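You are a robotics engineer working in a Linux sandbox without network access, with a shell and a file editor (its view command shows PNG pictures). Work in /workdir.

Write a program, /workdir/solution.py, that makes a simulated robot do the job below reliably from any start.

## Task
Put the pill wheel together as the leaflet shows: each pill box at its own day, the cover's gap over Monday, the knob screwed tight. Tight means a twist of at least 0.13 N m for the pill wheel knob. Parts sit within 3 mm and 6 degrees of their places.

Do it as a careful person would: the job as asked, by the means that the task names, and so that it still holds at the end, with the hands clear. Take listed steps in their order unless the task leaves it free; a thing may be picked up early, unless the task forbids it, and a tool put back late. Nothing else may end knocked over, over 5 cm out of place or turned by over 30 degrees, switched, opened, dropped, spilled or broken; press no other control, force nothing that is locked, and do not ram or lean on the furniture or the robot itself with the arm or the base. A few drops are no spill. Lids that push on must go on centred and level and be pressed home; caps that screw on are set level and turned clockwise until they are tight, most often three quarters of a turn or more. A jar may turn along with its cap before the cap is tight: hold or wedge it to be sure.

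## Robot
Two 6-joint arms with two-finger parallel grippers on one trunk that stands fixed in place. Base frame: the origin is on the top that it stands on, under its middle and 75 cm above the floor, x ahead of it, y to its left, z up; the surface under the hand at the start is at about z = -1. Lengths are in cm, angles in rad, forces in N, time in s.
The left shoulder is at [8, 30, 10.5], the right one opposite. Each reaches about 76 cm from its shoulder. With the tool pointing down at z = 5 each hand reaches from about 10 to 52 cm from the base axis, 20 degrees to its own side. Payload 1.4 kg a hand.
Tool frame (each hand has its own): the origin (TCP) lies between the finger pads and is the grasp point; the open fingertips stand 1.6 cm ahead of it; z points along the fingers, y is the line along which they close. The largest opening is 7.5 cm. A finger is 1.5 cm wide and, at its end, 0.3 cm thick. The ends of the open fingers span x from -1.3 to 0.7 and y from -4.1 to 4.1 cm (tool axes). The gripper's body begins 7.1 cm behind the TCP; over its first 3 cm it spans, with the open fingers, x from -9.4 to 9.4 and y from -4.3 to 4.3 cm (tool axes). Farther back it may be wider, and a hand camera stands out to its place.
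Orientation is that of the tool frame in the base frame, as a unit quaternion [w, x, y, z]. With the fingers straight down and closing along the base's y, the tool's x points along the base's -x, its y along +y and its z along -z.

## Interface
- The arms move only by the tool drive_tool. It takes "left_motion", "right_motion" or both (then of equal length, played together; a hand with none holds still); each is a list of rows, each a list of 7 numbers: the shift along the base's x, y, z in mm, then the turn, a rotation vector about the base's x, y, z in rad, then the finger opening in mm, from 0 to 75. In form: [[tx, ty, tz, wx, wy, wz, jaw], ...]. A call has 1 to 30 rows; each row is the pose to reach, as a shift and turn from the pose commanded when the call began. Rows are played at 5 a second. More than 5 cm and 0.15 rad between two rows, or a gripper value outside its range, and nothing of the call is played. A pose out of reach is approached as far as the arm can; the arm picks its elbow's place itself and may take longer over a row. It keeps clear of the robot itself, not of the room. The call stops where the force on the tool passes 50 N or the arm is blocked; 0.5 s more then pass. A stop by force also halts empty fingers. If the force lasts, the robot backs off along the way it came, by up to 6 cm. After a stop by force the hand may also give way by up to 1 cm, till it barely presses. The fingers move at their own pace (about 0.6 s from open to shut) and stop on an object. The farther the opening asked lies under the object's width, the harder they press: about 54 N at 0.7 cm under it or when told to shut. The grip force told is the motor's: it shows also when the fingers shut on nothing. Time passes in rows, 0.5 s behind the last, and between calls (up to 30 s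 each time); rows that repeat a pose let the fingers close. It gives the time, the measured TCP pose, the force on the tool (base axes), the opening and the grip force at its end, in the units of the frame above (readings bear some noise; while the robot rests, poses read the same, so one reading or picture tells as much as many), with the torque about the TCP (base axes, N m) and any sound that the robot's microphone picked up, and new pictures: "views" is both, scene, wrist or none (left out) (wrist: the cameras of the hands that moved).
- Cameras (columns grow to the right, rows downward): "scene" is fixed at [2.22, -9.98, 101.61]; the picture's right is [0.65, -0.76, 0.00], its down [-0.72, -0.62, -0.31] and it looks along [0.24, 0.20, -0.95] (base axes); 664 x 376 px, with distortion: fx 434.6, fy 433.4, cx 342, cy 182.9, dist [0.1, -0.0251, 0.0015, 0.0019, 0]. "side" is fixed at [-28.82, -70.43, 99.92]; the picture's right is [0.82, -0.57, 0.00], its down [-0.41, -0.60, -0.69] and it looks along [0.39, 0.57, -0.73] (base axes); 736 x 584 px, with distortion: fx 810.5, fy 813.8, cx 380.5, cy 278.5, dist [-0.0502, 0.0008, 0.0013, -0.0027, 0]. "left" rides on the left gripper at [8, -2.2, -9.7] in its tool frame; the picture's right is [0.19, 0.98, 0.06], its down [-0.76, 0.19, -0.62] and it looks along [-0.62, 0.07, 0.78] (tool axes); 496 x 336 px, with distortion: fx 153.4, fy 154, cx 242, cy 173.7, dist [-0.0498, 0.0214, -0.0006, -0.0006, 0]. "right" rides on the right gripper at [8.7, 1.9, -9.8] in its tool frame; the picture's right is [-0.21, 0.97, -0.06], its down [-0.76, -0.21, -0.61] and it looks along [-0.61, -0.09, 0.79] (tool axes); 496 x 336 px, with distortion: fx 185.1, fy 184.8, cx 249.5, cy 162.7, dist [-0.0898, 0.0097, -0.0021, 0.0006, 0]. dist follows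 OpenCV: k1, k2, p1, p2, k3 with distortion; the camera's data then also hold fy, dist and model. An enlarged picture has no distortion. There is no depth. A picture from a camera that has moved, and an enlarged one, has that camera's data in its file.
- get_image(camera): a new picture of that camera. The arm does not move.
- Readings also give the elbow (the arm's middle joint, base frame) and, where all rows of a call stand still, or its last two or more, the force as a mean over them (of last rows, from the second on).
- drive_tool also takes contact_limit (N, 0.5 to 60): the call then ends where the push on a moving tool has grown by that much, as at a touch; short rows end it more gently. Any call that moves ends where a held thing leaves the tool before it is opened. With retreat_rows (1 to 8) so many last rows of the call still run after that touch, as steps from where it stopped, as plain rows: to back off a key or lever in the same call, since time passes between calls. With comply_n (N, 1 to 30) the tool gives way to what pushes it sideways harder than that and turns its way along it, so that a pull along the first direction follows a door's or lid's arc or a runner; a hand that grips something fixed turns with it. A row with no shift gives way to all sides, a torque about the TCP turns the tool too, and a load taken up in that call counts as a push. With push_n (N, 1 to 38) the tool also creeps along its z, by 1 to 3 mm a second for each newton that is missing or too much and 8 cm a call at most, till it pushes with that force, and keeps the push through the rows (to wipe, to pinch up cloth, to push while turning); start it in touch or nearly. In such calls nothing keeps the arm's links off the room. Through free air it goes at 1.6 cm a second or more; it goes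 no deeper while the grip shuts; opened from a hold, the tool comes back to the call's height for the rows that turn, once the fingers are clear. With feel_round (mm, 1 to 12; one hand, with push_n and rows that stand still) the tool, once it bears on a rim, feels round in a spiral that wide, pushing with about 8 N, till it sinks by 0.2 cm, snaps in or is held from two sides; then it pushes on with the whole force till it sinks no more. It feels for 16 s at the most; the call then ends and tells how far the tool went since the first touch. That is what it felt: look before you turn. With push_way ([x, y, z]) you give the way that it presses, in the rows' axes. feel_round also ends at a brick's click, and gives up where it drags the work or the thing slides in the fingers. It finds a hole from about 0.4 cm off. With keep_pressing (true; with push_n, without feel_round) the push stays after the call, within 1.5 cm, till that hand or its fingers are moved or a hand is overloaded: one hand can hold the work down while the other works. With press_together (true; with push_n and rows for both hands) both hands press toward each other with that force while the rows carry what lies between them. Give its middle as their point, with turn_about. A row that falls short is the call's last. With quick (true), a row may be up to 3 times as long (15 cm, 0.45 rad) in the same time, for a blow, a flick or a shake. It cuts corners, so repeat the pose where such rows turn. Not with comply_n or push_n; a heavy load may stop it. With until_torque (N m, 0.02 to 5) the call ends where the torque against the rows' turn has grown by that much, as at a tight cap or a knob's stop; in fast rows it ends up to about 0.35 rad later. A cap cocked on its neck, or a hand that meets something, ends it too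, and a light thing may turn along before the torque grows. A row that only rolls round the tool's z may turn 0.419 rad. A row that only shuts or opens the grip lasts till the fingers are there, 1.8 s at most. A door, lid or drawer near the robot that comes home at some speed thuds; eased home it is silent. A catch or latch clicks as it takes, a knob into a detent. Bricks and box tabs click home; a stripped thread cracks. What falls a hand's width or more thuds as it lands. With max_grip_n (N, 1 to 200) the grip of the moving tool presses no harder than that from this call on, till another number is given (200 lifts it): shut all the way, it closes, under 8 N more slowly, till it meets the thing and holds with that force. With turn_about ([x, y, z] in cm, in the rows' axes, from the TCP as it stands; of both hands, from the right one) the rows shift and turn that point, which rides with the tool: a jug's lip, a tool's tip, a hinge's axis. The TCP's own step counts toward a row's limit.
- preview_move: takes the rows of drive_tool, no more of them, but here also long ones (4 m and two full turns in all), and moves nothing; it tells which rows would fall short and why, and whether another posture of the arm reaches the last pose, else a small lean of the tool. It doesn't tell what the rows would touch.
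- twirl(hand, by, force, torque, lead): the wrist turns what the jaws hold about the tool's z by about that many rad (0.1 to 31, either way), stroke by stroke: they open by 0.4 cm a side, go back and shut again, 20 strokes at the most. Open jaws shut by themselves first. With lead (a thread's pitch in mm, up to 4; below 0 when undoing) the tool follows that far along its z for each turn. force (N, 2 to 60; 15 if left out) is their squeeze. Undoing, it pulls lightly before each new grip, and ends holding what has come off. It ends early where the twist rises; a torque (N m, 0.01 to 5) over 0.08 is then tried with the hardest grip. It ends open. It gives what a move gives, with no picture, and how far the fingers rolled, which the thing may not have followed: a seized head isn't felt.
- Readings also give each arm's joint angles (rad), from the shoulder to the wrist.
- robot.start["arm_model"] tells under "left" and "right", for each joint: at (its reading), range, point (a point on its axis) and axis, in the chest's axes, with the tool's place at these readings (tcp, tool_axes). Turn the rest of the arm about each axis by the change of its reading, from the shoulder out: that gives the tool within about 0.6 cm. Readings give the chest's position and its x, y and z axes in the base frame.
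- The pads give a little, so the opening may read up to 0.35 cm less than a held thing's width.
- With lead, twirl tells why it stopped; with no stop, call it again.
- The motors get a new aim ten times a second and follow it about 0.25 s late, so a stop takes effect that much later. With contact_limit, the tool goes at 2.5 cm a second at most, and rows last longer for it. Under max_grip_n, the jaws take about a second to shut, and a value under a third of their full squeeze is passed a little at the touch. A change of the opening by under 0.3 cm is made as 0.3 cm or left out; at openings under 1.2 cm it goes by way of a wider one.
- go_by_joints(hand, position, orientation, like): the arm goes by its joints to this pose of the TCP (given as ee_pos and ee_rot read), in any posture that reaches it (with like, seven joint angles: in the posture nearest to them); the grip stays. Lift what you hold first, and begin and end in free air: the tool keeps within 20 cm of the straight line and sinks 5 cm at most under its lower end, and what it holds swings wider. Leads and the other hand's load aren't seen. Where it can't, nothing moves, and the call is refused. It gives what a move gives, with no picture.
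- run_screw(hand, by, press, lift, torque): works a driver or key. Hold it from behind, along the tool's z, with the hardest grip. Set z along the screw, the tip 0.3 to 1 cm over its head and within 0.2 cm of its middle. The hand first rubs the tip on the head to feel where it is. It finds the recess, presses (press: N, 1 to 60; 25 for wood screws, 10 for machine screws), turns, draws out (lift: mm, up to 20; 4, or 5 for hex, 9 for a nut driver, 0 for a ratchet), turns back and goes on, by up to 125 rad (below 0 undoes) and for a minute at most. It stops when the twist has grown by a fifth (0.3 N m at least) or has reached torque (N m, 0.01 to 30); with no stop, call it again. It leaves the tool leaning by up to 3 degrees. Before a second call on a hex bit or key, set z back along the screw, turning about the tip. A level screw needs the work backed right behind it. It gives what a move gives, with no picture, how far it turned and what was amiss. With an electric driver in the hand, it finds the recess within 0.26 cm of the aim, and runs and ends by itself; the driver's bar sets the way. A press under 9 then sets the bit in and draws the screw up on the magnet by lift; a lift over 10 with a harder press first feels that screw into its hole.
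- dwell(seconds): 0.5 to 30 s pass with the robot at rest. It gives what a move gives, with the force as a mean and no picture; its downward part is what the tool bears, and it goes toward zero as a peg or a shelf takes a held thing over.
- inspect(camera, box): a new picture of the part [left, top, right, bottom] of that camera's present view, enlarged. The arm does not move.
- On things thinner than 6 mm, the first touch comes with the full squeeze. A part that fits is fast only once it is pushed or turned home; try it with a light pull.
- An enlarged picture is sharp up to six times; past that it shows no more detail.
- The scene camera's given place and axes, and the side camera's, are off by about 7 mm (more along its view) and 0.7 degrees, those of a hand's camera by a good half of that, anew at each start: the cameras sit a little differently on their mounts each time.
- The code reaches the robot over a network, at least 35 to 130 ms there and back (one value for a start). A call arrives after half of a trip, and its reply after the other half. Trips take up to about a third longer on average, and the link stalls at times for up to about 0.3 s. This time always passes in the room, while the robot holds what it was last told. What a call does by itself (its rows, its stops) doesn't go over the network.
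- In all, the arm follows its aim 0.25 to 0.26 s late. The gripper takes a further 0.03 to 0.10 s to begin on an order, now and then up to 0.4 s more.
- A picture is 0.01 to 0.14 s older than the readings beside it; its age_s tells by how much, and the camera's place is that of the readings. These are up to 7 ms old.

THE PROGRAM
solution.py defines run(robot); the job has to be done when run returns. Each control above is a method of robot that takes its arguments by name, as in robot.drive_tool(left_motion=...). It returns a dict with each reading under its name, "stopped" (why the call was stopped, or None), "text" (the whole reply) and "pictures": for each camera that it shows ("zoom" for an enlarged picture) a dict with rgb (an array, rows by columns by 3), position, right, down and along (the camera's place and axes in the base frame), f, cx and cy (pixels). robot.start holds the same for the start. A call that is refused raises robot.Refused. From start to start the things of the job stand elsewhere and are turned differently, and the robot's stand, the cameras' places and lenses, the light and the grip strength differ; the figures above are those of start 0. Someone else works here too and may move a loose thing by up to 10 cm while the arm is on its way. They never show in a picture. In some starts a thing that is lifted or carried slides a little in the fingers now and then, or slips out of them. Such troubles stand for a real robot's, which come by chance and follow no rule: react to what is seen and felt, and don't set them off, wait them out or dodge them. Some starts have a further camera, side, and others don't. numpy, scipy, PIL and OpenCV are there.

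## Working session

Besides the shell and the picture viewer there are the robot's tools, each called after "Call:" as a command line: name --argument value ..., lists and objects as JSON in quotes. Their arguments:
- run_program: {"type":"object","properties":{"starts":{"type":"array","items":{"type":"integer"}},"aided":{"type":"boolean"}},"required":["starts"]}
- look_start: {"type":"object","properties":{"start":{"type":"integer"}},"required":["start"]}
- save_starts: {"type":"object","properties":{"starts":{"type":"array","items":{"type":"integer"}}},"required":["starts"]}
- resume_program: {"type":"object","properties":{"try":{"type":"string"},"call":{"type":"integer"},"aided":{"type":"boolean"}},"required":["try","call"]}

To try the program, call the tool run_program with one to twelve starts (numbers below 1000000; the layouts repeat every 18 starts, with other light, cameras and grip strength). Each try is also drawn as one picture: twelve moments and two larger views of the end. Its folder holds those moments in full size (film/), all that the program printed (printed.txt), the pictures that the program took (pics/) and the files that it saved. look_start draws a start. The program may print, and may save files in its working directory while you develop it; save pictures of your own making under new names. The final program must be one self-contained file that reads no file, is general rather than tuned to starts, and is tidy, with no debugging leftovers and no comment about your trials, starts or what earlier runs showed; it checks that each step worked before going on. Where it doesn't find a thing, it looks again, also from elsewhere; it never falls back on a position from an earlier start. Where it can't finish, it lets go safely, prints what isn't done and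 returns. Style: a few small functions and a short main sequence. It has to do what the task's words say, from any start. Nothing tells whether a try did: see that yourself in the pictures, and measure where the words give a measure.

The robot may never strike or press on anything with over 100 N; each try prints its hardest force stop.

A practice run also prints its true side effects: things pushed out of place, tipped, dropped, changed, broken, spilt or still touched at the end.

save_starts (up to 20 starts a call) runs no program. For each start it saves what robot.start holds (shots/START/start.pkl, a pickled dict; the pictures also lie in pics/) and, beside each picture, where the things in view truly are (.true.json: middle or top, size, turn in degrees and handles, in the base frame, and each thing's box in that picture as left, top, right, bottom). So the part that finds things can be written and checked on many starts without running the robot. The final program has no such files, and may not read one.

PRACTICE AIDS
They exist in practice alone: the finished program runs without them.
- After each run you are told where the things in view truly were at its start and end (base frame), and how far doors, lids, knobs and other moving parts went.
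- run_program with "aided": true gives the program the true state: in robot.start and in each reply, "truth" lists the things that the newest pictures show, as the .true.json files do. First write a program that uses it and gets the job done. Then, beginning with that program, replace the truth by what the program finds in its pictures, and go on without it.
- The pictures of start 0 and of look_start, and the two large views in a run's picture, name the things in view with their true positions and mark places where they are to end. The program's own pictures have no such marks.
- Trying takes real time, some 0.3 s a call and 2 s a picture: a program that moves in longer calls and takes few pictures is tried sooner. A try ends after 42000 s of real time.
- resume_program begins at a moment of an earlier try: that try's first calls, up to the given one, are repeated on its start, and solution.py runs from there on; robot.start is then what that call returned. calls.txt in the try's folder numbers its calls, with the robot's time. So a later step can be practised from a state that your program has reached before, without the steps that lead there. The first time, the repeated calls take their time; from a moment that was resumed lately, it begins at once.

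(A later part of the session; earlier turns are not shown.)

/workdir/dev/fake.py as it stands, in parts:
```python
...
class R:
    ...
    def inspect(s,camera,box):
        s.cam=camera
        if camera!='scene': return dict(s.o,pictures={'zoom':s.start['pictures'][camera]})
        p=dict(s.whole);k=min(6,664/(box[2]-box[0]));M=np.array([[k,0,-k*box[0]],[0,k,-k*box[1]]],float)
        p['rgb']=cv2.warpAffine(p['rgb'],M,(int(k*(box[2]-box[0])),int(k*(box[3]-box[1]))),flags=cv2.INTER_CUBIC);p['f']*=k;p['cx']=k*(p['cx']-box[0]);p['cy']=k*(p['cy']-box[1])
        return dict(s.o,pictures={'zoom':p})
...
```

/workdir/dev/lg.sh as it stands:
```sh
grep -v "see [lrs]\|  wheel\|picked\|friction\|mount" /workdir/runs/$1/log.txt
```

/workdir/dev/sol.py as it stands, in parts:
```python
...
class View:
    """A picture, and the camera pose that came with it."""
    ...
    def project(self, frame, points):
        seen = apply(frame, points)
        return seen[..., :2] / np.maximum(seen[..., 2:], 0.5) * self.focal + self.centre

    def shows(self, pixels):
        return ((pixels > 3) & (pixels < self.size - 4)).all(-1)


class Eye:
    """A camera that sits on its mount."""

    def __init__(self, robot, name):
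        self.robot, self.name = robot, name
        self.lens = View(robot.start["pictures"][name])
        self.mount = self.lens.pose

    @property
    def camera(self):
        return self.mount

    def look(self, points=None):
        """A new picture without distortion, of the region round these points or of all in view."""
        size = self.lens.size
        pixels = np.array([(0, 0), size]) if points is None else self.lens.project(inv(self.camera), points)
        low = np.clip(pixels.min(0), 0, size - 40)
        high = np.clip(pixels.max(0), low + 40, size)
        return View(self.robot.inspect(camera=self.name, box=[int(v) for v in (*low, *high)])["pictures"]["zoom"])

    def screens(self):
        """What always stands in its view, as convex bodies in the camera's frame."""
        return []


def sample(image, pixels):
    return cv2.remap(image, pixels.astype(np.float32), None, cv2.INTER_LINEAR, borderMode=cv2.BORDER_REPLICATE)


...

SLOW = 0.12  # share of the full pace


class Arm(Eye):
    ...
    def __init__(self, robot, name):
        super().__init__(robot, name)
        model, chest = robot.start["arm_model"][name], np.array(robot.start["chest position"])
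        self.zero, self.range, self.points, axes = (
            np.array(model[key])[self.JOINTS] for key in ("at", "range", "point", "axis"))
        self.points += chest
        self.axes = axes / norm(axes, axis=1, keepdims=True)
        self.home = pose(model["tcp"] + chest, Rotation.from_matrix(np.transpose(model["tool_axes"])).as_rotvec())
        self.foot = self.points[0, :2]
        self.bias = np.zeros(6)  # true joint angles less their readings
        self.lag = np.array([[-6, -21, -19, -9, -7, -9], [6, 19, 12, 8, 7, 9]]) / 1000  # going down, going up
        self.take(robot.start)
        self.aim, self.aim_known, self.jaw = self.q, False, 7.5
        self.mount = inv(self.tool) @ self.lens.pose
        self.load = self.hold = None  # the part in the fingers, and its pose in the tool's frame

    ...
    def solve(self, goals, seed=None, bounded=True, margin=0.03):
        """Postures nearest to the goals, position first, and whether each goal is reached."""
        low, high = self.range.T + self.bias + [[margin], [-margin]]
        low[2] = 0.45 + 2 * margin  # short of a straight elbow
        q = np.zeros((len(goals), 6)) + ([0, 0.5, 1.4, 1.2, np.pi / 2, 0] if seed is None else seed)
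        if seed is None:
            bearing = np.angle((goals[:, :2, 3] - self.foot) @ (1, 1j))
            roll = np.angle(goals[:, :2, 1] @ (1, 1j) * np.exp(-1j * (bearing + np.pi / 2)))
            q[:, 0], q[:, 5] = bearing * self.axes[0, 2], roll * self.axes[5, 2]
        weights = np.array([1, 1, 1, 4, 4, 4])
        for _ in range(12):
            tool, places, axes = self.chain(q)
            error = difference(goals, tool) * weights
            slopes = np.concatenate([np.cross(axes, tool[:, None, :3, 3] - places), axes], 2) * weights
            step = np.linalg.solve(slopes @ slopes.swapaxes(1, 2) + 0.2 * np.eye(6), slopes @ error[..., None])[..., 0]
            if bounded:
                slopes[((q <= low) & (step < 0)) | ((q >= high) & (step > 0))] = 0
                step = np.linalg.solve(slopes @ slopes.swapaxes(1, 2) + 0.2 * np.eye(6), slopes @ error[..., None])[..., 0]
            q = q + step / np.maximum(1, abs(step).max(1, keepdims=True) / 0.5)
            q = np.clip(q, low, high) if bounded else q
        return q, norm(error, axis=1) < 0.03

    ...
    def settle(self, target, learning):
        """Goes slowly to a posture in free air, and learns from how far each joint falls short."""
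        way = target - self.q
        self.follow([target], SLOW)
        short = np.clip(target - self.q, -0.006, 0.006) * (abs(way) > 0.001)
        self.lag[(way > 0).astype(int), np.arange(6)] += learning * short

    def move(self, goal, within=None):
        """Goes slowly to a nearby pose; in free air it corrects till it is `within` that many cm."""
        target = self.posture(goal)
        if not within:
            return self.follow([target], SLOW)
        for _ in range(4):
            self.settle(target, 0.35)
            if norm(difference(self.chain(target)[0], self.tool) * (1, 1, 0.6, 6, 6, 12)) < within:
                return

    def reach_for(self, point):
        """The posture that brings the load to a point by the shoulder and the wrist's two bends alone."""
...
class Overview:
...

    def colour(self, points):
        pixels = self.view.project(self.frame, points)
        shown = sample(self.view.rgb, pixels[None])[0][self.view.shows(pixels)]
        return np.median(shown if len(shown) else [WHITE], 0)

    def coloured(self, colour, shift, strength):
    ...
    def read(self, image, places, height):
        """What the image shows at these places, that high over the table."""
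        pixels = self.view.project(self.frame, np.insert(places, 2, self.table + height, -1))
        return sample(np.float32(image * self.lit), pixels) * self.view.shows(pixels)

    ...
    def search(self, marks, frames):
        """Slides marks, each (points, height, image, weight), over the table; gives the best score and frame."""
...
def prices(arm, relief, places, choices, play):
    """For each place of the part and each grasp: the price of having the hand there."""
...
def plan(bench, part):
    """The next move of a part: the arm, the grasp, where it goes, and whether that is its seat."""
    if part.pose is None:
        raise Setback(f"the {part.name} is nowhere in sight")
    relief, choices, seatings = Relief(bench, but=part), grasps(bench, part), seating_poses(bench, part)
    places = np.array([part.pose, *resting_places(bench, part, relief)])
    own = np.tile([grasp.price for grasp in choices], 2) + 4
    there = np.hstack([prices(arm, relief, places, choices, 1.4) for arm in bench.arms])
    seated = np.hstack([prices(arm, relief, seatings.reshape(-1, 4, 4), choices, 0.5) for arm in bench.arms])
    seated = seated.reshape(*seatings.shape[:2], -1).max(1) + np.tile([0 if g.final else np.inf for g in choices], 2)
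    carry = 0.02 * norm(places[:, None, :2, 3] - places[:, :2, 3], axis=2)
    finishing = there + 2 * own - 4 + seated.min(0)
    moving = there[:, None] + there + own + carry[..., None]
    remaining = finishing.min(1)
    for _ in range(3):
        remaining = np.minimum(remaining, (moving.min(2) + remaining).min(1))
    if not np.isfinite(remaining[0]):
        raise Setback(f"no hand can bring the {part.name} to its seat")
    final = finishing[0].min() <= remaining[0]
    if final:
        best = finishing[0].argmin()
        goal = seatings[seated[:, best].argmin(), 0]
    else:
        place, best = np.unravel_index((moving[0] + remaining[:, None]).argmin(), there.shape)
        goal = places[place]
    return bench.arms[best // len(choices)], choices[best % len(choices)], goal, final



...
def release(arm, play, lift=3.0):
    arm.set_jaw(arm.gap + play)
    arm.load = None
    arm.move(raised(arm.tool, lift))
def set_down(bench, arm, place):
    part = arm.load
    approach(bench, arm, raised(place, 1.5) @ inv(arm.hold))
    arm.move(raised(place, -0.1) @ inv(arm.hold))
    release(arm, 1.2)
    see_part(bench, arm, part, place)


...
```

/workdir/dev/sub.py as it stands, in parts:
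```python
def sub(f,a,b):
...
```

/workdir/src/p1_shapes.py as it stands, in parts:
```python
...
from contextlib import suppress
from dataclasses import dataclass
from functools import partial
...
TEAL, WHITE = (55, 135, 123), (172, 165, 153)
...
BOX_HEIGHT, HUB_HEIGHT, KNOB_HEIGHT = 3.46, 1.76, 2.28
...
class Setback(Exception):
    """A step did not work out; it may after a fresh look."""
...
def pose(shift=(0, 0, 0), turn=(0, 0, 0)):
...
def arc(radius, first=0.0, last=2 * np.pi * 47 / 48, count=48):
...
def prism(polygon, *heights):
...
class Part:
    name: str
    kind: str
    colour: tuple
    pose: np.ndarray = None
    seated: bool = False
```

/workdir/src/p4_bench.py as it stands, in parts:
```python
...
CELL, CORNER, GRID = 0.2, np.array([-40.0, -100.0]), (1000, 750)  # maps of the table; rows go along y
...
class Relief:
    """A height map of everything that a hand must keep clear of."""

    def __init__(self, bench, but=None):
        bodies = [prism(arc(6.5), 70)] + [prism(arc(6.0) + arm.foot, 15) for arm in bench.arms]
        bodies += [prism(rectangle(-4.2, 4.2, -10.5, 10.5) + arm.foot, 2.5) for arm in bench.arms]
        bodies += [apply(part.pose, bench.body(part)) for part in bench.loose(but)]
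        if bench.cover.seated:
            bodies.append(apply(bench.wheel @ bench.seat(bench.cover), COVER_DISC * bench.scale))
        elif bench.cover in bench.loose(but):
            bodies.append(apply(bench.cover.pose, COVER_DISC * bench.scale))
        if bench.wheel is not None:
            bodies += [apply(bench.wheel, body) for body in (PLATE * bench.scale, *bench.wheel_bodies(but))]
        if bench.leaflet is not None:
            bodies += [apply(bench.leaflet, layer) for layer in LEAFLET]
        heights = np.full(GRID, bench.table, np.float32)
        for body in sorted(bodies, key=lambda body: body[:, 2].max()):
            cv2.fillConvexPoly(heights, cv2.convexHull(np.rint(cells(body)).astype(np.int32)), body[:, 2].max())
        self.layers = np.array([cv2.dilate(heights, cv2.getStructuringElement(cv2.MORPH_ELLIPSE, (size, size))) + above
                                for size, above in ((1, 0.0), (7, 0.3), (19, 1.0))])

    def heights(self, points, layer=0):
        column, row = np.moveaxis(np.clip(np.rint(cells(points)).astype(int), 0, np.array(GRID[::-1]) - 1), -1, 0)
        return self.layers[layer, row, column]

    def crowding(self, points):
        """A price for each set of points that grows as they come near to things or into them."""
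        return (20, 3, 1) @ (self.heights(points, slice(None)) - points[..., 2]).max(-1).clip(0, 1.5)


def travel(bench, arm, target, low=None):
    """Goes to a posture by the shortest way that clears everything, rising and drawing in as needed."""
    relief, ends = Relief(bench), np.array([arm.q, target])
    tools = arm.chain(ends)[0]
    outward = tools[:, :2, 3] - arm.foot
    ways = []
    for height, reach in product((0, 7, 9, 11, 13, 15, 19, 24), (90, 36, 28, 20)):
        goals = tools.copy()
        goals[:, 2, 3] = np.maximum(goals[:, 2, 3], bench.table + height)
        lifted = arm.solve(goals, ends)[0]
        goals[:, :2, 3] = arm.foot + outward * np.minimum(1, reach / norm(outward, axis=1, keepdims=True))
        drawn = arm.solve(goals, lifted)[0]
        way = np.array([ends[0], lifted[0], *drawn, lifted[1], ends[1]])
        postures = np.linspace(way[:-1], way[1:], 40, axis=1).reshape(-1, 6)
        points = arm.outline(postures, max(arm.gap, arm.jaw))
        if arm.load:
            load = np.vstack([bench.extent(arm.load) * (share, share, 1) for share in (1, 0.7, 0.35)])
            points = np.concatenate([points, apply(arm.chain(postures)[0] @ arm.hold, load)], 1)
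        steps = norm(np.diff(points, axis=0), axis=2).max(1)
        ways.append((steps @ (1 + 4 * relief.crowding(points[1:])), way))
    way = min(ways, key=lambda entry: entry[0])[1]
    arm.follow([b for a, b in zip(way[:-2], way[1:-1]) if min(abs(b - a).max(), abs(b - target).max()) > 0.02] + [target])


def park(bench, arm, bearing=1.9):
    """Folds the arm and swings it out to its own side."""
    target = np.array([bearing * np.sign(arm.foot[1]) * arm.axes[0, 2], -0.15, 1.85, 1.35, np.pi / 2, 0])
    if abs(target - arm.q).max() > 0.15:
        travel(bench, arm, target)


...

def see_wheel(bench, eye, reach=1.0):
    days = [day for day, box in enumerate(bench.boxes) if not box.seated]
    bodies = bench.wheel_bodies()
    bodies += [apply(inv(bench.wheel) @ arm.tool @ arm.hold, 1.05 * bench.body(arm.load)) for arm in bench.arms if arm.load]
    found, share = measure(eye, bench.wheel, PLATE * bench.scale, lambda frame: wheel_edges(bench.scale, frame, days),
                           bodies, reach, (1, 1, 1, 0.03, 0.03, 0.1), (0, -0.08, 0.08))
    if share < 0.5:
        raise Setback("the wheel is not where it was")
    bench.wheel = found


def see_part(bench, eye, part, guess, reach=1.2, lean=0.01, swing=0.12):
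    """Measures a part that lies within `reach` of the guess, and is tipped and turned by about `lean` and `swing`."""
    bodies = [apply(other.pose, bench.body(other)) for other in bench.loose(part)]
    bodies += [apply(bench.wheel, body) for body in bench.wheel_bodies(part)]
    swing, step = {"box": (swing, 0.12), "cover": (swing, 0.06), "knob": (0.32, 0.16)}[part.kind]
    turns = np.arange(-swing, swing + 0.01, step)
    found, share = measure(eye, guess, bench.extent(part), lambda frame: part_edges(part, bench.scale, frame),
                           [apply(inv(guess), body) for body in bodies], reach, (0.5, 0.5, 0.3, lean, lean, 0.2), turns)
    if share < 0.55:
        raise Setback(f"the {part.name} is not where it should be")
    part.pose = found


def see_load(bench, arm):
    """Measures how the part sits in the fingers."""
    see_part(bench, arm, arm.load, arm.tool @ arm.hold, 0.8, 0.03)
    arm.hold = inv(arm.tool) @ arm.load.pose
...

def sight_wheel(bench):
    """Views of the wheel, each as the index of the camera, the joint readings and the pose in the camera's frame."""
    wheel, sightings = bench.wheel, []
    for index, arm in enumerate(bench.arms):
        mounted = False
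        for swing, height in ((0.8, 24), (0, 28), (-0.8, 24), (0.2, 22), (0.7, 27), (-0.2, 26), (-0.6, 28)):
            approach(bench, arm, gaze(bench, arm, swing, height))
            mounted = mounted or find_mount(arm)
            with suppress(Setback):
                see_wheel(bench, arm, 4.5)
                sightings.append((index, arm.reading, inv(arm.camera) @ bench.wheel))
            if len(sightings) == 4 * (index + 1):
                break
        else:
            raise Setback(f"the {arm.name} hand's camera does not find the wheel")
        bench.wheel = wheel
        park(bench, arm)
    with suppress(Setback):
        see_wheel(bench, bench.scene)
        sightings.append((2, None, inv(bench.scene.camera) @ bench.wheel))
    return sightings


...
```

View /workdir/v/a.jpg

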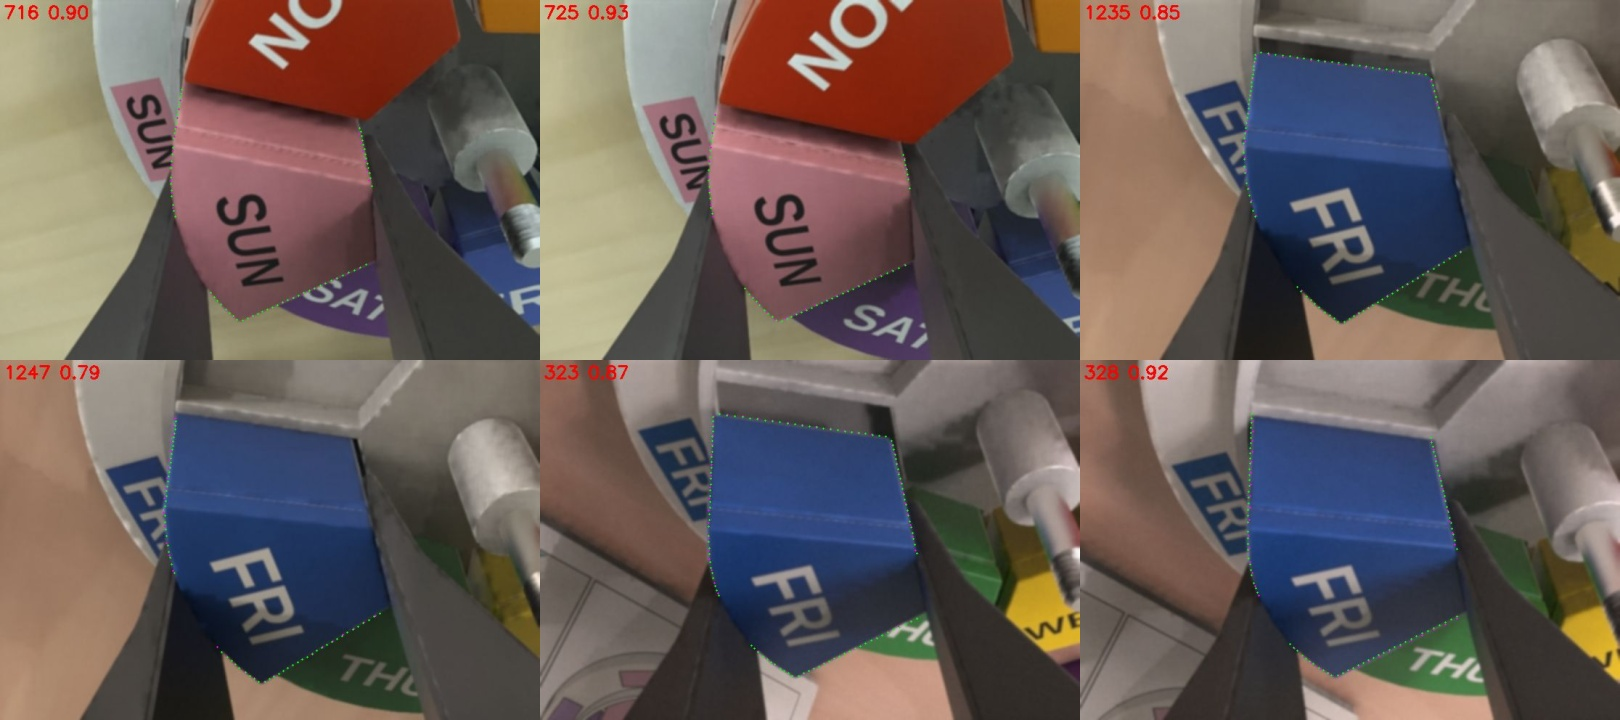

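```bash
cd /workdir; cat > dev/att.py <<'E'
import re,sys,glob,numpy as np
def nums(s): return np.array([float(x) for x in s.split()])
for d in sorted(glob.glob('runs/'+sys.argv[1])):
    J={int(l.split()[0]):l for l in open(d+'/joints.txt')}
    L=open(d+'/log.txt').read().split('\n'); out=[]; name=''
    for i,l in enumerate(L):
        if 'PLAN' in l:
            if out and name[:2] not in('co','kn'): print(d[-2:],name,' '.join(out[:5]),f'..{len(out)} '+out[-1] if len(out)>5 else '')
            out=[]; name=l.split('PLAN ')[1][:3]+' '+('l' if 'left' in l else 'r'); k=0
        if 'load (' in l:
            k+=1
            if k>1 and (k-1)%3==0:
                v=nums(re.search(r'load \((.*?)\)',l)[1]); c=int(l[1:].split()[0])-2
                lead=nums(re.search(r'lead \((.*?)\)',J[c])[1])[1] if c in J else 0
                out.append(f'[{v[0]:.1f} {v[1]:.1f} z{v[2]:.1f} L{lead:.0f}]')
E
python3 dev/att.py '025*'
```

```text
t0 Mon r [0.0 -1.6 z-1.3 L17] 
t0 Tue l [-0.4 1.4 z7.0 L30] [0.7 -1.1 z1.0 L16] 
t0 Wed l [-0.2 0.0 z6.2 L32] [0.1 -0.3 z6.0 L33] [0.4 -2.3 z-0.1 L18] 
t0 Thu r [0.4 2.1 z0.6 L8] 
t0 Fri l [0.5 0.8 z2.8 L17] 
t0 Sat r [-0.6 -1.1 z7.4 L35] [-2.4 1.4 z8.1 L36] [-1.3 -0.7 z7.5 L35] [0.1 -1.1 z1.1 L17] 
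t0 Sun r [0.1 -0.6 z2.2 L18] 
37 Mon l [0.2 0.4 z-1.1 L21] 
37 Tue l [-1.5 3.1 z0.2 L24] 
37 Wed l [0.4 0.8 z-0.2 L20] 
37 Thu l [0.5 2.4 z6.5 L36] [-0.3 -0.2 z-0.1 L26] 
37 Fri l [-0.8 1.5 z2.0 L21] 
37 Sat l [0.1 -0.7 z1.7 L23] 
37 Sun l [0.4 -1.2 z2.7 L30] 
38 Mon r [0.7 0.8 z0.1 L18] 
38 Tue r [0.1 0.5 z0.7 L21] 
38 Wed r [-0.4 1.6 z1.3 L21] 
38 Thu r [-0.3 1.1 z1.1 L22] 
38 Fri r [-0.8 -0.2 z3.3 L26] 
38 Fri r [-0.7 0.3 z5.3 L31] [0.3 -0.5 z5.3 L35] [-0.8 -0.4 z5.3 L35] [0.8 -0.2 z5.4 L38] [-1.0 2.1 z1.3 L23] 
38 Sat r [-0.4 0.3 z2.2 L29] 
38 Sun r [0.1 -0.9 z3.4 L29] 
40 Mon r [0.2 0.1 z0.2 L20] 
40 Tue l [-1.3 3.1 z0.3 L16] 
40 Wed r [-1.3 0.7 z2.0 L21] 
40 Wed r [-0.9 -0.1 z2.5 L26] 
40 Thu r [-1.1 0.1 z2.1 L25] 
40 Fri r [-1.3 0.8 z2.1 L21] 
40 Sat r [0.3 1.7 z3.7 L35] 
40 Sun r [0.3 4.3 z2.5 L23] 
41 Mon r [-0.1 0.5 z-0.0 L20] 
41 Tue r [-2.0 1.4 z1.8 L18] 
41 Wed r [0.1 -0.7 z0.2 L18] 
41 Thu r [-0.1 -0.9 z1.7 L18] 
41 Fri r [0.2 -0.9 z0.9 L15] 
41 Sat r [0.0 -0.2 z0.4 L17] 
41 Sun r [0.2 0.2 z0.9 L21] 
43 Mon l [-0.4 0.0 z1.6 L24] 
43 Tue l [0.4 -3.7 z6.8 L38] [0.0 0.5 z0.2 L22] 
43 Wed r [-3.3 -6.0 z6.2 L23] [0.0 -0.2 z5.2 L38] [-2.5 -4.2 z5.3 L24] [0.3 0.6 z5.6 L42] [1.6 5.3 z7.5 L40] ..10 [-1.7 0.7 z7.6 L44]
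43 Wed r [-3.3 -5.3 z6.1 L22] [0.6 0.1 z6.4 L36] [-2.8 -4.4 z5.7 L24] [0.7 0.2 z6.7 L41] [-2.9 -3.0 z4.8 L26] ..10 [-2.9 -2.7 z4.7 L23]
43 Wed r [-4.0 -7.7 z7.1 L20] [-0.2 -2.6 z8.1 L41] [-3.3 -5.7 z6.2 L24] [-3.1 -4.1 z4.8 L26] [-3.5 -5.5 z6.0 L24] ..10 [-0.4 -1.9 z7.3 L43]
43 Wed r [-4.3 -7.0 z6.6 L23] [-0.4 2.7 z7.0 L39] [-4.0 -6.1 z6.1 L22] [0.7 0.2 z6.6 L41] [-3.2 -3.5 z4.9 L25] ..10 [-1.0 4.0 z7.2 L44]
43 Wed r [0.4 0.3 z-0.2 L26] 
43 Thu l [-0.3 1.9 z1.1 L22] 
43 Fri r [0.9 0.4 z4.8 L40] [0.4 0.7 z4.4 L37] [0.3 -0.3 z4.7 L35] [0.5 1.0 z3.3 L36] 
43 Sat l [-0.1 1.5 z-1.0 L14] 
43 Sun r [-0.3 1.2 z1.0 L24] 
47 Mon r [0.2 -0.8 z0.3 L21] 
47 Tue r [-0.6 0.2 z1.9 L20] 
47 Wed r [0.3 0.2 z-0.2 L21] 
47 Thu l [-0.4 -2.8 z7.6 L30] [3.6 -0.7 z8.2 L28] [-1.0 -2.0 z7.0 L32] [-1.7 -1.9 z7.0 L28] [-1.4 0.3 z5.9 L24] ..10 [-5.0 -2.0 z6.3 L26]
47 Thu r [0.5 0.6 z6.2 L33] [0.0 -0.3 z1.4 L22] 
47 Fri r [0.6 -1.3 z6.6 L32] [-0.1 -0.9 z6.5 L31] [-0.5 -0.8 z6.3 L32] [0.4 -1.1 z6.2 L32] [-0.6 -0.6 z6.1 L33] ..9 [-0.0 0.5 z3.6 L26]
47 Sat r [0.4 -0.6 z6.4 L38] [-1.1 0.2 z2.8 L23] 
47 Sun r [-0.7 -0.4 z5.8 L29] [-0.9 -0.1 z6.4 L33] [-0.6 -0.3 z6.1 L33] [1.1 1.6 z8.1 L39] [-1.3 1.3 z7.4 L36] ..10 [-1.8 1.3 z7.7 L38]
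47 Sun r [-0.2 -0.2 z2.6 L26] 
57 Mon r [0.5 0.4 z-0.3 L18] 
57 Tue l [-0.8 2.3 z0.8 L20] 
57 Wed r [-1.1 0.9 z3.3 L21] 
57 Thu r [-0.4 -0.0 z0.5 L20] 
57 Fri r [-0.1 -1.4 z5.8 L30] [-0.3 -0.8 z4.6 L28] [0.0 -1.1 z5.3 L30] [-0.0 -1.2 z5.2 L29] [-0.4 -0.2 z4.3 L28] ..10 [-0.4 -0.7 z4.0 L28]
57 Fri r [-1.9 0.4 z2.4 L19] 
57 Sat r [0.6 0.2 z1.9 L22] 
57 Sun l [1.1 -3.2 z1.8 L19] 
```

```bash
cd /workdir; grep -B9 -A3 "SETBACK.*Friday" runs/025_start40/log.txt | cut -c1-200 | head -30; grep "SURVEY" runs/025_start40/log.txt | cut -c1-250; echo; grep -B12 -A6 -m1 "SETBACK.*Wednesday" runs/025_start57/log.txt | cut -c1-200; dev/lg.sh 025_start57 | cut -c1-220 | sed -n 3,28p
```

```text
[219 367s]   wheel 0.89 d (-0.9 1.4 -0.5 0.2 -0.0 0.1) load (1.6 0.5 11.0 1.6 -0.4 -0.1)
[223 371s]   wheel 0.89 d (-0.1 -0.7 -0.2 -0.0 -0.0 -0.0) load (1.2 1.1 10.8 1.8 -0.3 0.0)
[230 379s]   see r Thu 0.85 d (-0.6 -2.0 1.7 -1.9 0.7 0.3) seat (-1.1 -1.2 1.2 -0.3 2.0 0.2)
[231 379s]   wheel 0.91 d (0.0 -1.2 -0.9 -0.1 0.1 -0.2) load (-1.1 0.1 2.1 -0.2 1.8 0.4)
[231 379s] INSERTED Thursday box 18
[234 384s]   wheel 0.83 d (0.6 0.2 1.7 -0.1 -0.1 0.1)
[235 384s]   see r Thu 0.92 d (1.6 3.1 -2.4 0.7 -1.4 0.1) seat (0.2 2.9 -2.1 0.4 0.5 0.3)
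[235 384s] SEATED Thursday box (0.2 2.9 -2.1 0.4 0.5 0.3)
[235 384s] PLAN Friday box right from (40.1 -39.5 -0.3) lean (0) w (4.1) to (38.0 -36.0 -0.3) False
[237 388s] SETBACK see_part the Friday box is not where it should be share 0.00
[241 394s]   wheel 0.94 d (1.6 -0.9 -0.4 0.3 0.6 -1.8)
[243 394s]   see s Fri 1.00 d (5.1 -1.9 -9.6 0.2 -0.5 87.1) z (-0.96)
[244 394s]   see s Sat 0.90 d (3.0 7.3 -9.3 0.7 0.1 -3.1) z (-0.93)
[46 75s] SURVEY wheel (33.3 -10.9) (-111.8) dia (18.50) Mo(22.4 -27.5 8.7) Tu(35.1 -30.2 -41.7) We(25.7 8.1 87.1) Th(11.9 19.4 -147.7) Fr(40.1 -39.5 89.6) Sa(35.2 5.9 -3.1) Su(26.9 16.7 127.7) co(20.9 -43.7 54.7) kn(36.8 13.7 8.3)
[247 394s] SURVEY wheel (33.3 -10.9) (-111.4) dia (18.50) Fr(40.6 -32.7 87.1) Sa(35.2 5.9 -3.1) Su(26.9 16.7 127.7) co(20.9 -43.7 54.6) kn(36.8 13.7 8.3)

[169 320s]   picked gap 3.86 grip 16.7 hold (-0.0 0.5 -0.5 -0.1 0.1 0.2)
[172 329s]   see r Wed 0.93 d (-0.4 0.2 -0.4 -0.0 -0.2 -0.3) seat (-0.7 0.2 45.4 -0.1 -0.1 -0.8)
[173 329s]   wheel 0.89 d (1.5 -1.2 -0.5 0.2 0.3 0.8) load (0.2 1.7 45.8 -0.4 -0.0 -1.6)
[175 332s]   see r Wed 0.97 d (-0.2 -0.0 -0.1 0.1 0.5 -0.1) seat (-0.7 0.3 12.0 0.7 -0.2 -0.2)
[176 332s]   wheel 0.91 d (0.3 -0.3 -0.3 0.2 -0.1 -0.3) load (-0.4 0.9 12.1 0.7 0.0 0.1)
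[180 336s]   wheel 0.88 d (-0.1 0.7 0.6 -0.0 -0.1 0.2) load (0.6 -0.9 12.3 0.1 -0.1 0.2)
[189 348s]   see r Wed 0.90 d (-0.2 -0.6 1.2 -1.2 -1.0 1.7) seat (-1.2 1.1 2.6 -0.1 2.1 1.9)
[190 348s]   wheel 0.87 d (-0.1 -0.1 -0.7 -0.0 0.0 0.0) load (-1.1 0.9 3.3 -0.1 2.1 1.8)
[190 348s] INSERTED Wednesday box 21
[193 353s]   wheel 0.82 d (0.1 -0.5 1.3 0.1 0.1 0.0)
[194 353s]   see r Wed 0.70 d (4.5 -3.9 5.3 -0.9 -2.8 1.5) seat (-3.2 -4.2 7.4 -3.2 2.2 3.3)
[194 353s] PLAN Wednesday box right from (32.2 -5.2 2.5) lean (20) w (3.9) to (31.9 -4.7 2.2) True
[196 356s] SETBACK see_part the Wednesday box is not where it should be share 0.38
[202 369s]   wheel 0.87 d (-0.8 -0.2 0.9 0.2 -0.4 -1.1)
[204 369s] SETBACK see_part the Wednesday box is not where it should be share 0.52
[205 369s]   see s Thu 0.88 d (-0.1 4.2 -7.2 0.4 -0.0 -88.2) z (-0.72)
[206 369s]   see s Fri 0.76 d (1.8 -3.7 -9.9 -0.1 0.3 145.0) z (-0.99)
[207 369s]   see s Sat 0.86 d (3.6 3.0 -6.9 1.0 -0.2 -114.2) z (-0.69)
[208 369s]   see s Sun 0.64 d (2.3 0.9 -7.7 -0.2 -0.0 92.7) z (-0.77)
[46 79s] SURVEY wheel (30.7 -9.2) (-93.5) dia (17.87) Mo(46.1 13.0 53.1) Tu(29.4 -42.4 -68.3) We(6.9 -15.6 -160.9) Th(27.4 18.2 -88.2) Fr(17.6 -27.2 145.0) Sa(35.8 9.3 -114.2) Su(13.3 -2.0 92.7) co(16.1 -46.0 23.0) kn(8.
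[46 79s] PLAN Monday box left from (46.1 13.0 0.2) lean (0) w (3.9) to (22.0 6.0 0.2) False
[66 141s] PLAN Monday box right from (21.9 6.0 -0.4) lean (0) w (3.9) to (26.0 -8.9 1.9) True
[92 185s] INSERTED Monday box 13
[96 189s] SEATED Monday box (0.7 0.2 -1.1 2.0 -0.9 -0.9)
[96 189s] PLAN Tuesday box right from (29.4 -42.4 0.2) lean (0) w (3.9) to (22.0 6.0 0.2) False
[110 216s] PLAN Tuesday box left from (22.0 6.1 0.2) lean (10) w (3.9) to (27.8 -5.3 2.1) True
[140 264s] INSERTED Tuesday box 20
[144 268s] SEATED Tuesday box (-0.3 0.9 -0.9 -1.7 -1.0 -0.1)
[144 268s] PLAN Wednesday box right from (6.9 -15.6 0.2) lean (0) w (4.9) to (28.0 -26.0 0.2) False
[161 306s] PLAN Wednesday box right from (27.9 -26.2 -0.4) lean (0) w (3.9) to (31.8 -4.6 2.1) True
[190 348s] INSERTED Wednesday box 21
[194 353s] PLAN Wednesday box right from (32.2 -5.2 2.5) lean (20) w (3.9) to (31.9 -4.7 2.2) True
[196 356s] SETBACK see_part the Wednesday box is not where it should be share 0.38
[204 369s] SETBACK see_part the Wednesday box is not where it should be share 0.52
[214 396s] SETBACK see_part the Wednesday box is not where it should be share 0.52
[218 410s] SETBACK see_part the Wednesday box is not where it should be share 0.49
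[224 425s] SETBACK see_part the Wednesday box is not where it should be share 0.52
[227 425s] SETBACK see_part the Wednesday box is not where it should be share 0.35
[231 443s] SETBACK see_part the Wednesday box is not where it should be share 0.38
[233 443s] SETBACK see_part the Wednesday box is not where it should be share 0.39
[234 443s] SURVEY wheel (30.7 -9.2) (-93.4) dia (17.87) We? Th(27.4 18.2 -88.2) Fr(17.6 -27.2 145.0) Sa(35.8 9.3 -114.2) Su(13.3 -2.0 92.7) co(16.1 -46.0 23.0) kn(8.9 10.4 -9.0)
[234 443s] SETBACK plan the Wednesday box is nowhere in sight share 0.39
[243 468s] SETBACK see_part the Wednesday box is not where it should be share 0.52
[253 496s] SURVEY wheel (30.7 -9.2) (-93.4) dia (17.87) We(32.0 -4.8 74.0) Th(27.4 18.2 -88.2) Fr(17.6 -27.2 145.0) Sa(35.8 9.3 -114.2) Su(13.3 -2.1 92.7) co(16.1 -46.0 23.0) kn(8.9 10.4 -8.9)
[253 496s] PLAN Wednesday box left from (32.0 -4.8 2.1) lean (0) w (3.9) to (32.1 -4.7 1.9) True
```

```bash
cd /workdir; cp -r src /tmp/src_025; cat > /tmp/e.py <<'E'
from sub import sub
# views
sub(2,'''        return ((pixels > 3) & (pixels < self.size - 4)).all(-1)
''','''        return ((pixels > 3) & (pixels < self.size - 4)).all(-1)
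''')
sub(2,'''        self.lens = View(robot.start["pictures"][name])
''','''        self.lens = self.view = View(robot.start["pictures"][name])
''')
sub(2,'''        return View(self.robot.inspect(camera=self.name, box=[int(v) for v in (*low, *high)])["pictures"]["zoom"])
''','''        self.view = View(self.robot.inspect(camera=self.name, box=[int(v) for v in (*low, *high)])["pictures"]["zoom"])
        return self.view
''')
sub(2,'''

class Eye:''','''
    def colour(self, frame, points):
        pixels = self.project(frame, points)
        shown = sample(self.rgb, pixels[None])[0][self.shows(pixels)]
        return np.median(shown if len(shown) else [WHITE], 0)


class Eye:''')
sub(5,'''    def colour(self, points):
        pixels = self.view.project(self.frame, points)
        shown = sample(self.view.rgb, pixels[None])[0][self.view.shows(pixels)]
        return np.median(shown if len(shown) else [WHITE], 0)
''','''    def colour(self, points):
        return self.view.colour(self.frame, points)
''')
sub(4,'''    part.pose = found


def see_load''','''    part.pose = found
    if part.kind == "box":  # each camera and each light gives it a slightly different colour
        part.colour = eye.view.colour(inv(eye.camera) @ found, prism(arc(1.5), BOX_HEIGHT * bench.scale))


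def see_load''')
# lag learning
sub(3,'''        short = np.clip(target - self.q, -0.006, 0.006) * (abs(way) > 0.001)
        self.lag[(way > 0).astype(int), np.arange(6)] += learning * short
''','''        short = np.clip((target - self.q) * np.sign(way), -0.03, 0.005) * (abs(way) > 0.001)
        self.lag[(way > 0).astype(int), np.arange(6)] += learning * short * np.sign(way)
        self.lag = np.clip(self.lag, -2 * LAG, 2 * LAG)
''')
sub(3,'''SLOW = 0.12  # share of the full pace
''','''SLOW = 0.12  # share of the full pace
LAG = np.array([7, 20, 15, 11, 9, 9]) / 1000  # about how far friction holds each joint behind its aim
''')
sub(3,'''np.array([[-6, -21, -19, -9, -7, -9], [6, 19, 12, 8, 7, 9]]) / 1000  # going down, going up''','''np.array([-LAG, LAG])  # going down, going up''')
sub(3,'''(1, 1, 0.6, 6, 6, 12)''','''(1, 1, 0.8, 6, 6, 12)''')
sub(3,'''        for _ in range(12):
            way = (self.reach_for(point) - self.q) * (0, 0, 0, 1, 1, 0)
            way[abs(way) < 0.0014] = 0
''','''        for slack in np.linspace(0.0014, 0.003, 10):
            way = (self.reach_for(point) - self.q) * (0, 0, 0, 1, 1, 0)
            way[abs(way) < slack] = 0
''')
# relief
sub(4,'''    """A height map of everything that a hand must keep clear of."""
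''','''    """A height map of everything that a hand must keep clear of; away from the work, that is the room."""
''')
sub(4,'''        heights = np.full(GRID, bench.table, np.float32)
''','''        bodies += [prism(arc(34) + arm.foot, bench.table) for arm in bench.arms]
        bodies.append(prism(np.vstack([arc(22) + place for place in bench.ground]), bench.table))
        heights = np.full(GRID, 70, np.float32)
''')
sub(4,'(90, 36, 28, 20)','(90, 36, 26, 17)')
sub(4,'-0.15, 1.85, 1.35, np.pi / 2, 0]','-0.3, 1.9, 1.4, np.pi / 2, 0]')
# calibration
sub(4,'''def see_wheel(bench, eye, reach=1.0):''','''def see_wheel(bench, eye, reach=1.0, least=0.5):''')
sub(4,'''    if share < 0.5:
        raise Setback("the wheel''','''    if share < least:
        raise Setback("the wheel''')
sub(4,'''def sight_wheel(bench):''','''def catch_sight(bench, arm):
    """Measures the wheel with a hand camera that may be turned from where it is read; tells whether it did."""
    wheel = bench.wheel
    for turn in prism(np.vstack([(0, 0), arc(0.08)[::8]]), 0):
        bench.wheel = arm.camera @ pose(turn=turn) @ inv(arm.camera) @ wheel
        with suppress(Setback):
            see_wheel(bench, arm, 4.0, 0.75)
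            return True
    bench.wheel = wheel
    return False


def sight_wheel(bench):''')
sub(4,'''            with suppress(Setback):
                see_wheel(bench, arm, 4.5)
                sightings''','''            if catch_sight(bench, arm):
                sightings''')
# variation of plans
sub(1,'''    seated: bool = False
''','''    seated: bool = False
    tried: list = field(default_factory=list)  # the grasps chosen since it was last set down
''')
sub(1,'import dataclass','import dataclass, field')
sub(6,'''    seated = np.hstack([prices(arm, relief, seatings''','''    np.add.at(there[0], part.tried, 3)
    seated = np.hstack([prices(arm, relief, seatings''')
sub(6,'''    return bench.arms[best // len(choices)], choices[best % len(choices)], goal, final

''','''    part.tried.append(best)
    return bench.arms[best // len(choices)], choices[best % len(choices)], goal, final
''')
sub(7,'''    release(arm, 1.2)
    see_part(bench, arm, part, place)
''','''    release(arm, 1.2)
    see_part(bench, arm, part, place)
''')
E
PYTHONPATH=dev:$PYTHONPATH python3 /tmp/e.py; cat dev/sub.py dev/smoke.sh; grep -B2 -A40 "PLAN knob.*True" runs/025_start40/log.txt | grep -v "^--" | cut -c1-130 | head -44
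```

```text
def sub(f,a,b):
    import glob
    f=glob.glob(f'/workdir/src/p{f}_*.py')[0] if isinstance(f,int) else f
    s=open(f).read(); assert s.count(a)>=1,(f,a); open(f,'w').write(s.replace(a,b))
cd /workdir; OMP_NUM_THREADS=1 OPENBLAS_NUM_THREADS=1 timeout 200 python3 dev/fake.py 2>&1 | tail -8;  grep -v "see [lrs]\|  wheel\|picked\|INSERTED\|SEATED" /tmp/fk/log.txt | cut -c1-160 | tail -${1:-5}
[382 587s]   see r cov 0.93 d (-0.5 0.6 1.0 -0.1 -0.1 0.0) seat (0.3 0.8 -0.4 -0.1 -0.0 -0.0)
[382 587s] SEATED cover (0.3 0.8 -0.4 -0.1 -0.0 -0.0)
[382 587s] PLAN knob right from (36.8 13.7 -0.3) lean (20) w (3.2) to (33.1 -11.0 8.3) True
[384 592s]   see r kno 0.76 d (16.8 4.5 -2.1 0.4 0.0 0.5) z (-0.21)
[388 597s]   see r kno 0.73 d (2.7 -0.7 0.6 0.3 -0.3 -0.3) z (-0.15)
[395 608s]   see r kno 0.70 d (-3.0 -1.8 2.4 2.3 -1.0 1.5) z (2.33)
[395 608s]   picked gap 2.92 grip 15.8 hold (3.4 0.3 0.4 -1.0 -2.2 -1.2)
[397 612s]   see r kno 0.61 d (-0.8 -0.9 0.6 0.8 -0.6 8.0) seat (1.5 2.6 31.4 -1.3 -1.4 -157.0)
[398 612s]   wheel 0.88 d (2.7 -0.4 -0.2 -0.3 -0.1 -0.1) load (3.8 3.7 31.6 -1.0 -1.8 -156.9)
[400 615s]   see r kno 0.63 d (0.1 0.2 -0.0 0.8 -0.3 -0.3) seat (0.9 1.6 16.8 -0.2 -0.8 -165.3)
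[401 615s]   wheel 0.91 d (-1.0 1.0 -1.1 0.0 0.0 0.2) load (-0.3 2.2 17.9 -0.3 -0.9 -165.5)
[410 626s]   wheel 0.89 d (0.5 -0.7 0.9 -0.0 0.1 -0.2) load (0.5 -0.9 18.1 -0.1 -2.1 -165.3)
[413 629s]   see r kno 0.67 d (-0.1 -0.0 0.0 -0.3 0.3 1.3) seat (-0.1 0.6 8.2 1.8 0.3 -164.1)
[414 629s]   wheel 0.89 d (-0.1 -0.5 -1.8 0.1 0.2 -0.1) load (0.2 0.1 9.9 1.5 0.4 -164.0)
[417 633s]   see r kno 0.64 d (0.2 0.1 -0.0 0.5 -0.4 -0.9) seat (0.9 1.6 15.5 -0.2 -0.7 -166.0)
[418 633s]   wheel 0.91 d (-1.2 1.5 0.7 -0.0 0.0 0.3) load (-0.7 2.6 14.8 -0.3 -0.7 -166.3)
[425 641s]   wheel 0.89 d (0.8 -0.7 1.1 0.0 -0.2 -0.1) load (0.4 -1.1 14.8 0.3 -2.0 -166.1)
[428 644s]   see r kno 0.59 d (0.1 0.0 -0.1 0.1 -0.0 0.3) seat (0.1 -0.2 8.0 1.1 -0.8 -165.8)
[429 644s]   wheel 0.91 d (-0.4 -0.1 -1.9 -0.1 0.3 0.0) load (0.1 -0.1 9.9 0.8 -1.0 -165.8)
[432 648s]   see r kno 0.63 d (-0.3 -0.1 0.2 -0.2 0.3 0.0) seat (-0.0 1.7 16.0 0.9 0.4 -165.0)
[433 648s]   wheel 0.92 d (0.6 0.8 1.1 0.1 -0.5 0.1) load (-0.3 2.3 14.9 1.5 0.7 -165.1)
[440 656s]   wheel 0.90 d (-0.3 0.1 0.6 0.2 0.3 -0.1) load (0.1 0.1 15.3 1.1 -0.2 -165.0)
[445 661s]   see r kno 0.66 d (0.3 0.2 -0.4 0.2 0.1 -0.3) seat (0.2 0.1 8.3 2.4 0.5 -165.2)
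[446 661s]   wheel 0.88 d (-0.3 -0.2 -1.6 -0.0 0.2 -0.0) load (0.2 -0.1 9.9 2.2 0.4 -165.2)
[449 665s]   see r kno 0.61 d (0.3 0.1 -0.1 0.3 -0.5 0.3) seat (-0.1 -1.0 17.3 -0.8 -1.3 -164.9)
[450 665s]   wheel 0.90 d (-0.0 0.1 0.8 -0.2 -0.2 0.1) load (-0.6 -0.8 16.5 -0.4 -1.5 -165.0)
[451 665s]   wheel 0.90 d (-0.0 0.0 0.0 0.0 0.0 0.0) load (-0.6 -0.8 16.5 -0.4 -1.5 -165.0)
[453 668s]   see r kno 0.63 d (-0.3 -0.1 0.2 -0.1 0.4 0.2) seat (0.5 -0.4 9.3 1.5 -0.1 -164.7)
[454 668s]   wheel 0.89 d (-0.6 0.5 -0.7 0.1 0.3 0.0) load (0.2 -0.1 10.0 1.0 -0.1 -164.7)
[457 672s]   see r kno 0.65 d (0.2 0.0 -0.1 0.1 -0.3 -1.3) seat (0.3 0.8 15.5 -0.2 -0.1 -166.4)
[458 672s]   wheel 0.91 d (0.7 -0.7 0.3 -0.1 -0.3 -0.1) load (0.8 0.4 15.2 0.2 -0.1 -166.2)
[471 686s]   wheel 0.90 d (0.3 -0.0 0.8 0.1 0.1 0.0) load (1.3 0.2 15.1 0.4 -0.2 -166.2)
[477 693s]   see r kno 0.62 d (-0.3 -0.0 0.1 -0.2 0.3 0.5) seat (1.0 0.1 8.8 1.3 1.2 -165.7)
[478 693s]   wheel 0.89 d (-0.9 0.2 -1.2 -0.0 0.1 -0.0) load (0.3 0.0 10.0 1.1 1.2 -165.7)
[481 697s]   see r kno 0.63 d (0.4 0.2 -0.2 0.4 -0.8 0.2) seat (0.5 0.2 16.0 -1.0 -0.8 -164.8)
[482 697s]   wheel 0.89 d (0.0 0.5 0.6 0.0 -0.1 0.2) load (0.3 0.6 15.4 -1.0 -0.8 -165.0)
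[485 700s]   wheel 0.90 d (0.9 -1.2 1.0 0.0 -0.2 -0.3) load (-0.2 -0.9 15.4 -0.9 -1.2 -164.9)
[488 703s]   see r kno 0.62 d (-0.5 -0.1 0.2 0.2 0.8 -1.0) seat (0.4 0.3 8.3 1.3 0.3 -166.0)
[489 703s]   wheel 0.89 d (-0.3 -0.7 -1.7 -0.3 0.2 -0.0) load (0.5 -0.0 10.0 1.1 -0.1 -165.9)
[492 707s]   see r kno 0.65 d (0.1 0.0 -0.1 0.1 -0.1 -0.6) seat (0.5 1.0 15.6 0.5 0.4 -165.8)
[493 707s]   wheel 0.90 d (-0.4 1.2 1.2 0.1 -0.2 0.2) load (-0.5 1.7 14.5 0.7 0.6 -166.1)
[497 711s]   wheel 0.88 d (0.9 -0.2 0.3 0.2 0.1 -0.2) load (1.4 -1.2 14.5 1.2 -0.7 -165.8)
[507 722s]   see r kno 0.65 d (-0.1 0.6 0.3 1.8 -0.8 -3.8) seat (1.7 0.2 7.9 1.7 -2.0 -169.6)
[525 741s]   see r kno 0.79 d (2.8 0.1 -0.0 -0.1 -2.3 -3.1) seat (-1.5 -2.0 6.0 -2.7 -2.5 -167.0)
```

```bash
cd /workdir; sed -i "s/if out and name\[:2\] not in('co','kn')/if out and (name[:2] in('co','kn'))==(len(sys.argv)>2)/" dev/att.py; python3 dev/att.py '025*' k | grep -v ^43; for s in 0 37 38 40 41 47 57; do grep -A2 "INSERTED knob" runs/025_start$s/log.txt | tail -1 | cut -c1-120; grep -A4 "SEATED knob" runs/025_start$s/log.txt | grep "see . kno"| cut -c1-120;  echo $s strokes $(grep -c STROKE runs/025_start$s/log.txt) $(grep -o "dia (.....)" runs/025_start$s/log.txt | head -1); done; grep -B3 "INSERTED knob" runs/025_start40/log.txt | cut -c1-120
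```

```text
t0 cov r [0.2 0.6 z22.6 L13] 
t0 kno l [0.5 -0.9 z9.7 L28] [-0.5 0.0 z7.4 L22] 
37 cov l [0.6 -0.5 z16.5 L12] 
37 kno l [-0.7 0.2 z7.4 L28] 
38 cov r [0.6 0.5 z20.1 L18] 
38 kno r [-1.1 -0.3 z6.5 L29] 
40 cov r [0.2 0.7 z19.2 L12] 
40 kno r [0.2 0.1 z9.9 L32] [0.1 -0.1 z9.9 L34] [0.2 -0.1 z9.9 L37] [0.2 -0.1 z10.0 L39] [0.3 0.0 z10.0 L39] ..8 [0.2 -1.0 z8.1 L32]
41 cov r [-0.3 -0.5 z20.4 L18] 
41 kno r [0.1 -0.1 z8.1 L34] 
47 cov r [-0.0 0.0 z17.4 L24] 
47 kno r [-0.0 0.0 z6.3 L31] 
57 cov r [-0.3 -0.0 z19.9 L17] 
57 kno r [-0.6 -0.6 z6.2 L22] 
[486 725s]   see l kno 0.78 d (0.2 0.5 -0.1 0.5 0.0 0.0) seat (-0.6 -0.0 6.9 -2.0 0.3 149.7)
[489 729s]   see l kno 0.82 d (0.9 -0.4 3.3 -0.0 0.4 -0.5) seat (-1.0 0.2 7.5 0.2 -0.3 -30.8)
0 strokes 25 dia (19.59)
[445 630s]   see l kno 0.89 d (-0.8 0.5 1.2 -0.2 2.2 0.2) seat (-0.2 -0.1 7.4 -4.4 -0.2 89.9)
[448 633s]   see l kno 0.82 d (0.9 0.0 1.9 0.2 0.3 -0.5) seat (-0.8 0.3 7.4 -0.3 -0.1 -0.4)
37 strokes 28 dia (17.68)
[457 625s]   see r kno 0.82 d (0.2 -0.2 -0.3 1.0 -0.4 0.8) seat (-1.6 -0.7 5.5 -1.5 0.9 151.2)
[460 629s]   see r kno 0.67 d (1.2 0.3 0.9 0.1 0.1 -0.2) seat (-1.2 -0.1 6.4 -0.1 -0.2 -29.9)
38 strokes 26 dia (18.22)
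[525 741s]   see r kno 0.79 d (2.8 0.1 -0.0 -0.1 -2.3 -3.1) seat (-1.5 -2.0 6.0 -2.7 -2.5 -167.0)
[528 744s]   see r kno 0.90 d (0.9 0.8 0.1 -0.3 0.0 -2.6) seat (-0.6 -1.1 6.5 0.3 0.1 12.5)
40 strokes 26 dia (18.50)
[337 501s]   see r kno 0.91 d (-0.3 -0.2 0.2 0.1 -0.5 -0.1) seat (0.6 -0.4 7.4 0.1 0.9 -30.1)
[340 504s]   see r kno 0.91 d (0.7 0.3 3.5 -0.1 0.2 0.1) seat (0.6 -0.3 7.7 0.1 0.1 15.0)
41 strokes 26 dia (20.23)
[993 1251s]   see r kno 0.85 d (-0.3 -0.3 0.1 -1.3 -0.8 -0.4) seat (-0.3 0.3 5.4 -2.6 -1.5 164.8)
[996 1254s]   see r kno 0.80 d (0.4 0.5 0.2 -0.3 0.0 0.3) seat (-0.6 0.3 5.6 -0.1 -0.3 75.3)
47 strokes 22 dia (18.06)
[699 1103s]   see r kno 0.87 d (-0.3 -0.3 1.0 -0.5 -2.1 -0.4) seat (-0.5 -0.4 6.5 1.0 1.1 89.5)
[702 1107s]   see r kno 0.88 d (0.5 1.2 1.6 0.2 0.0 15.2) seat (-0.4 -1.3 5.7 -0.2 -0.2 90.1)
57 strokes 24 dia (17.87)
[518 734s]   wheel 0.93 d (0.2 0.2 1.0 0.2 -0.1 -0.1) load (0.3 0.7 15.4 1.1 -0.9 -164.1)
[520 736s]   see r kno 0.63 d (1.6 1.1 -1.1 1.3 -1.8 0.2) seat (0.3 -0.6 6.7 0.6 -2.0 -163.9)
[521 736s]   wheel 0.90 d (-0.4 -0.5 -1.4 -0.2 0.2 0.1) load (0.2 -1.0 8.1 0.4 -2.3 -164.0)
[521 736s] INSERTED knob 126
```

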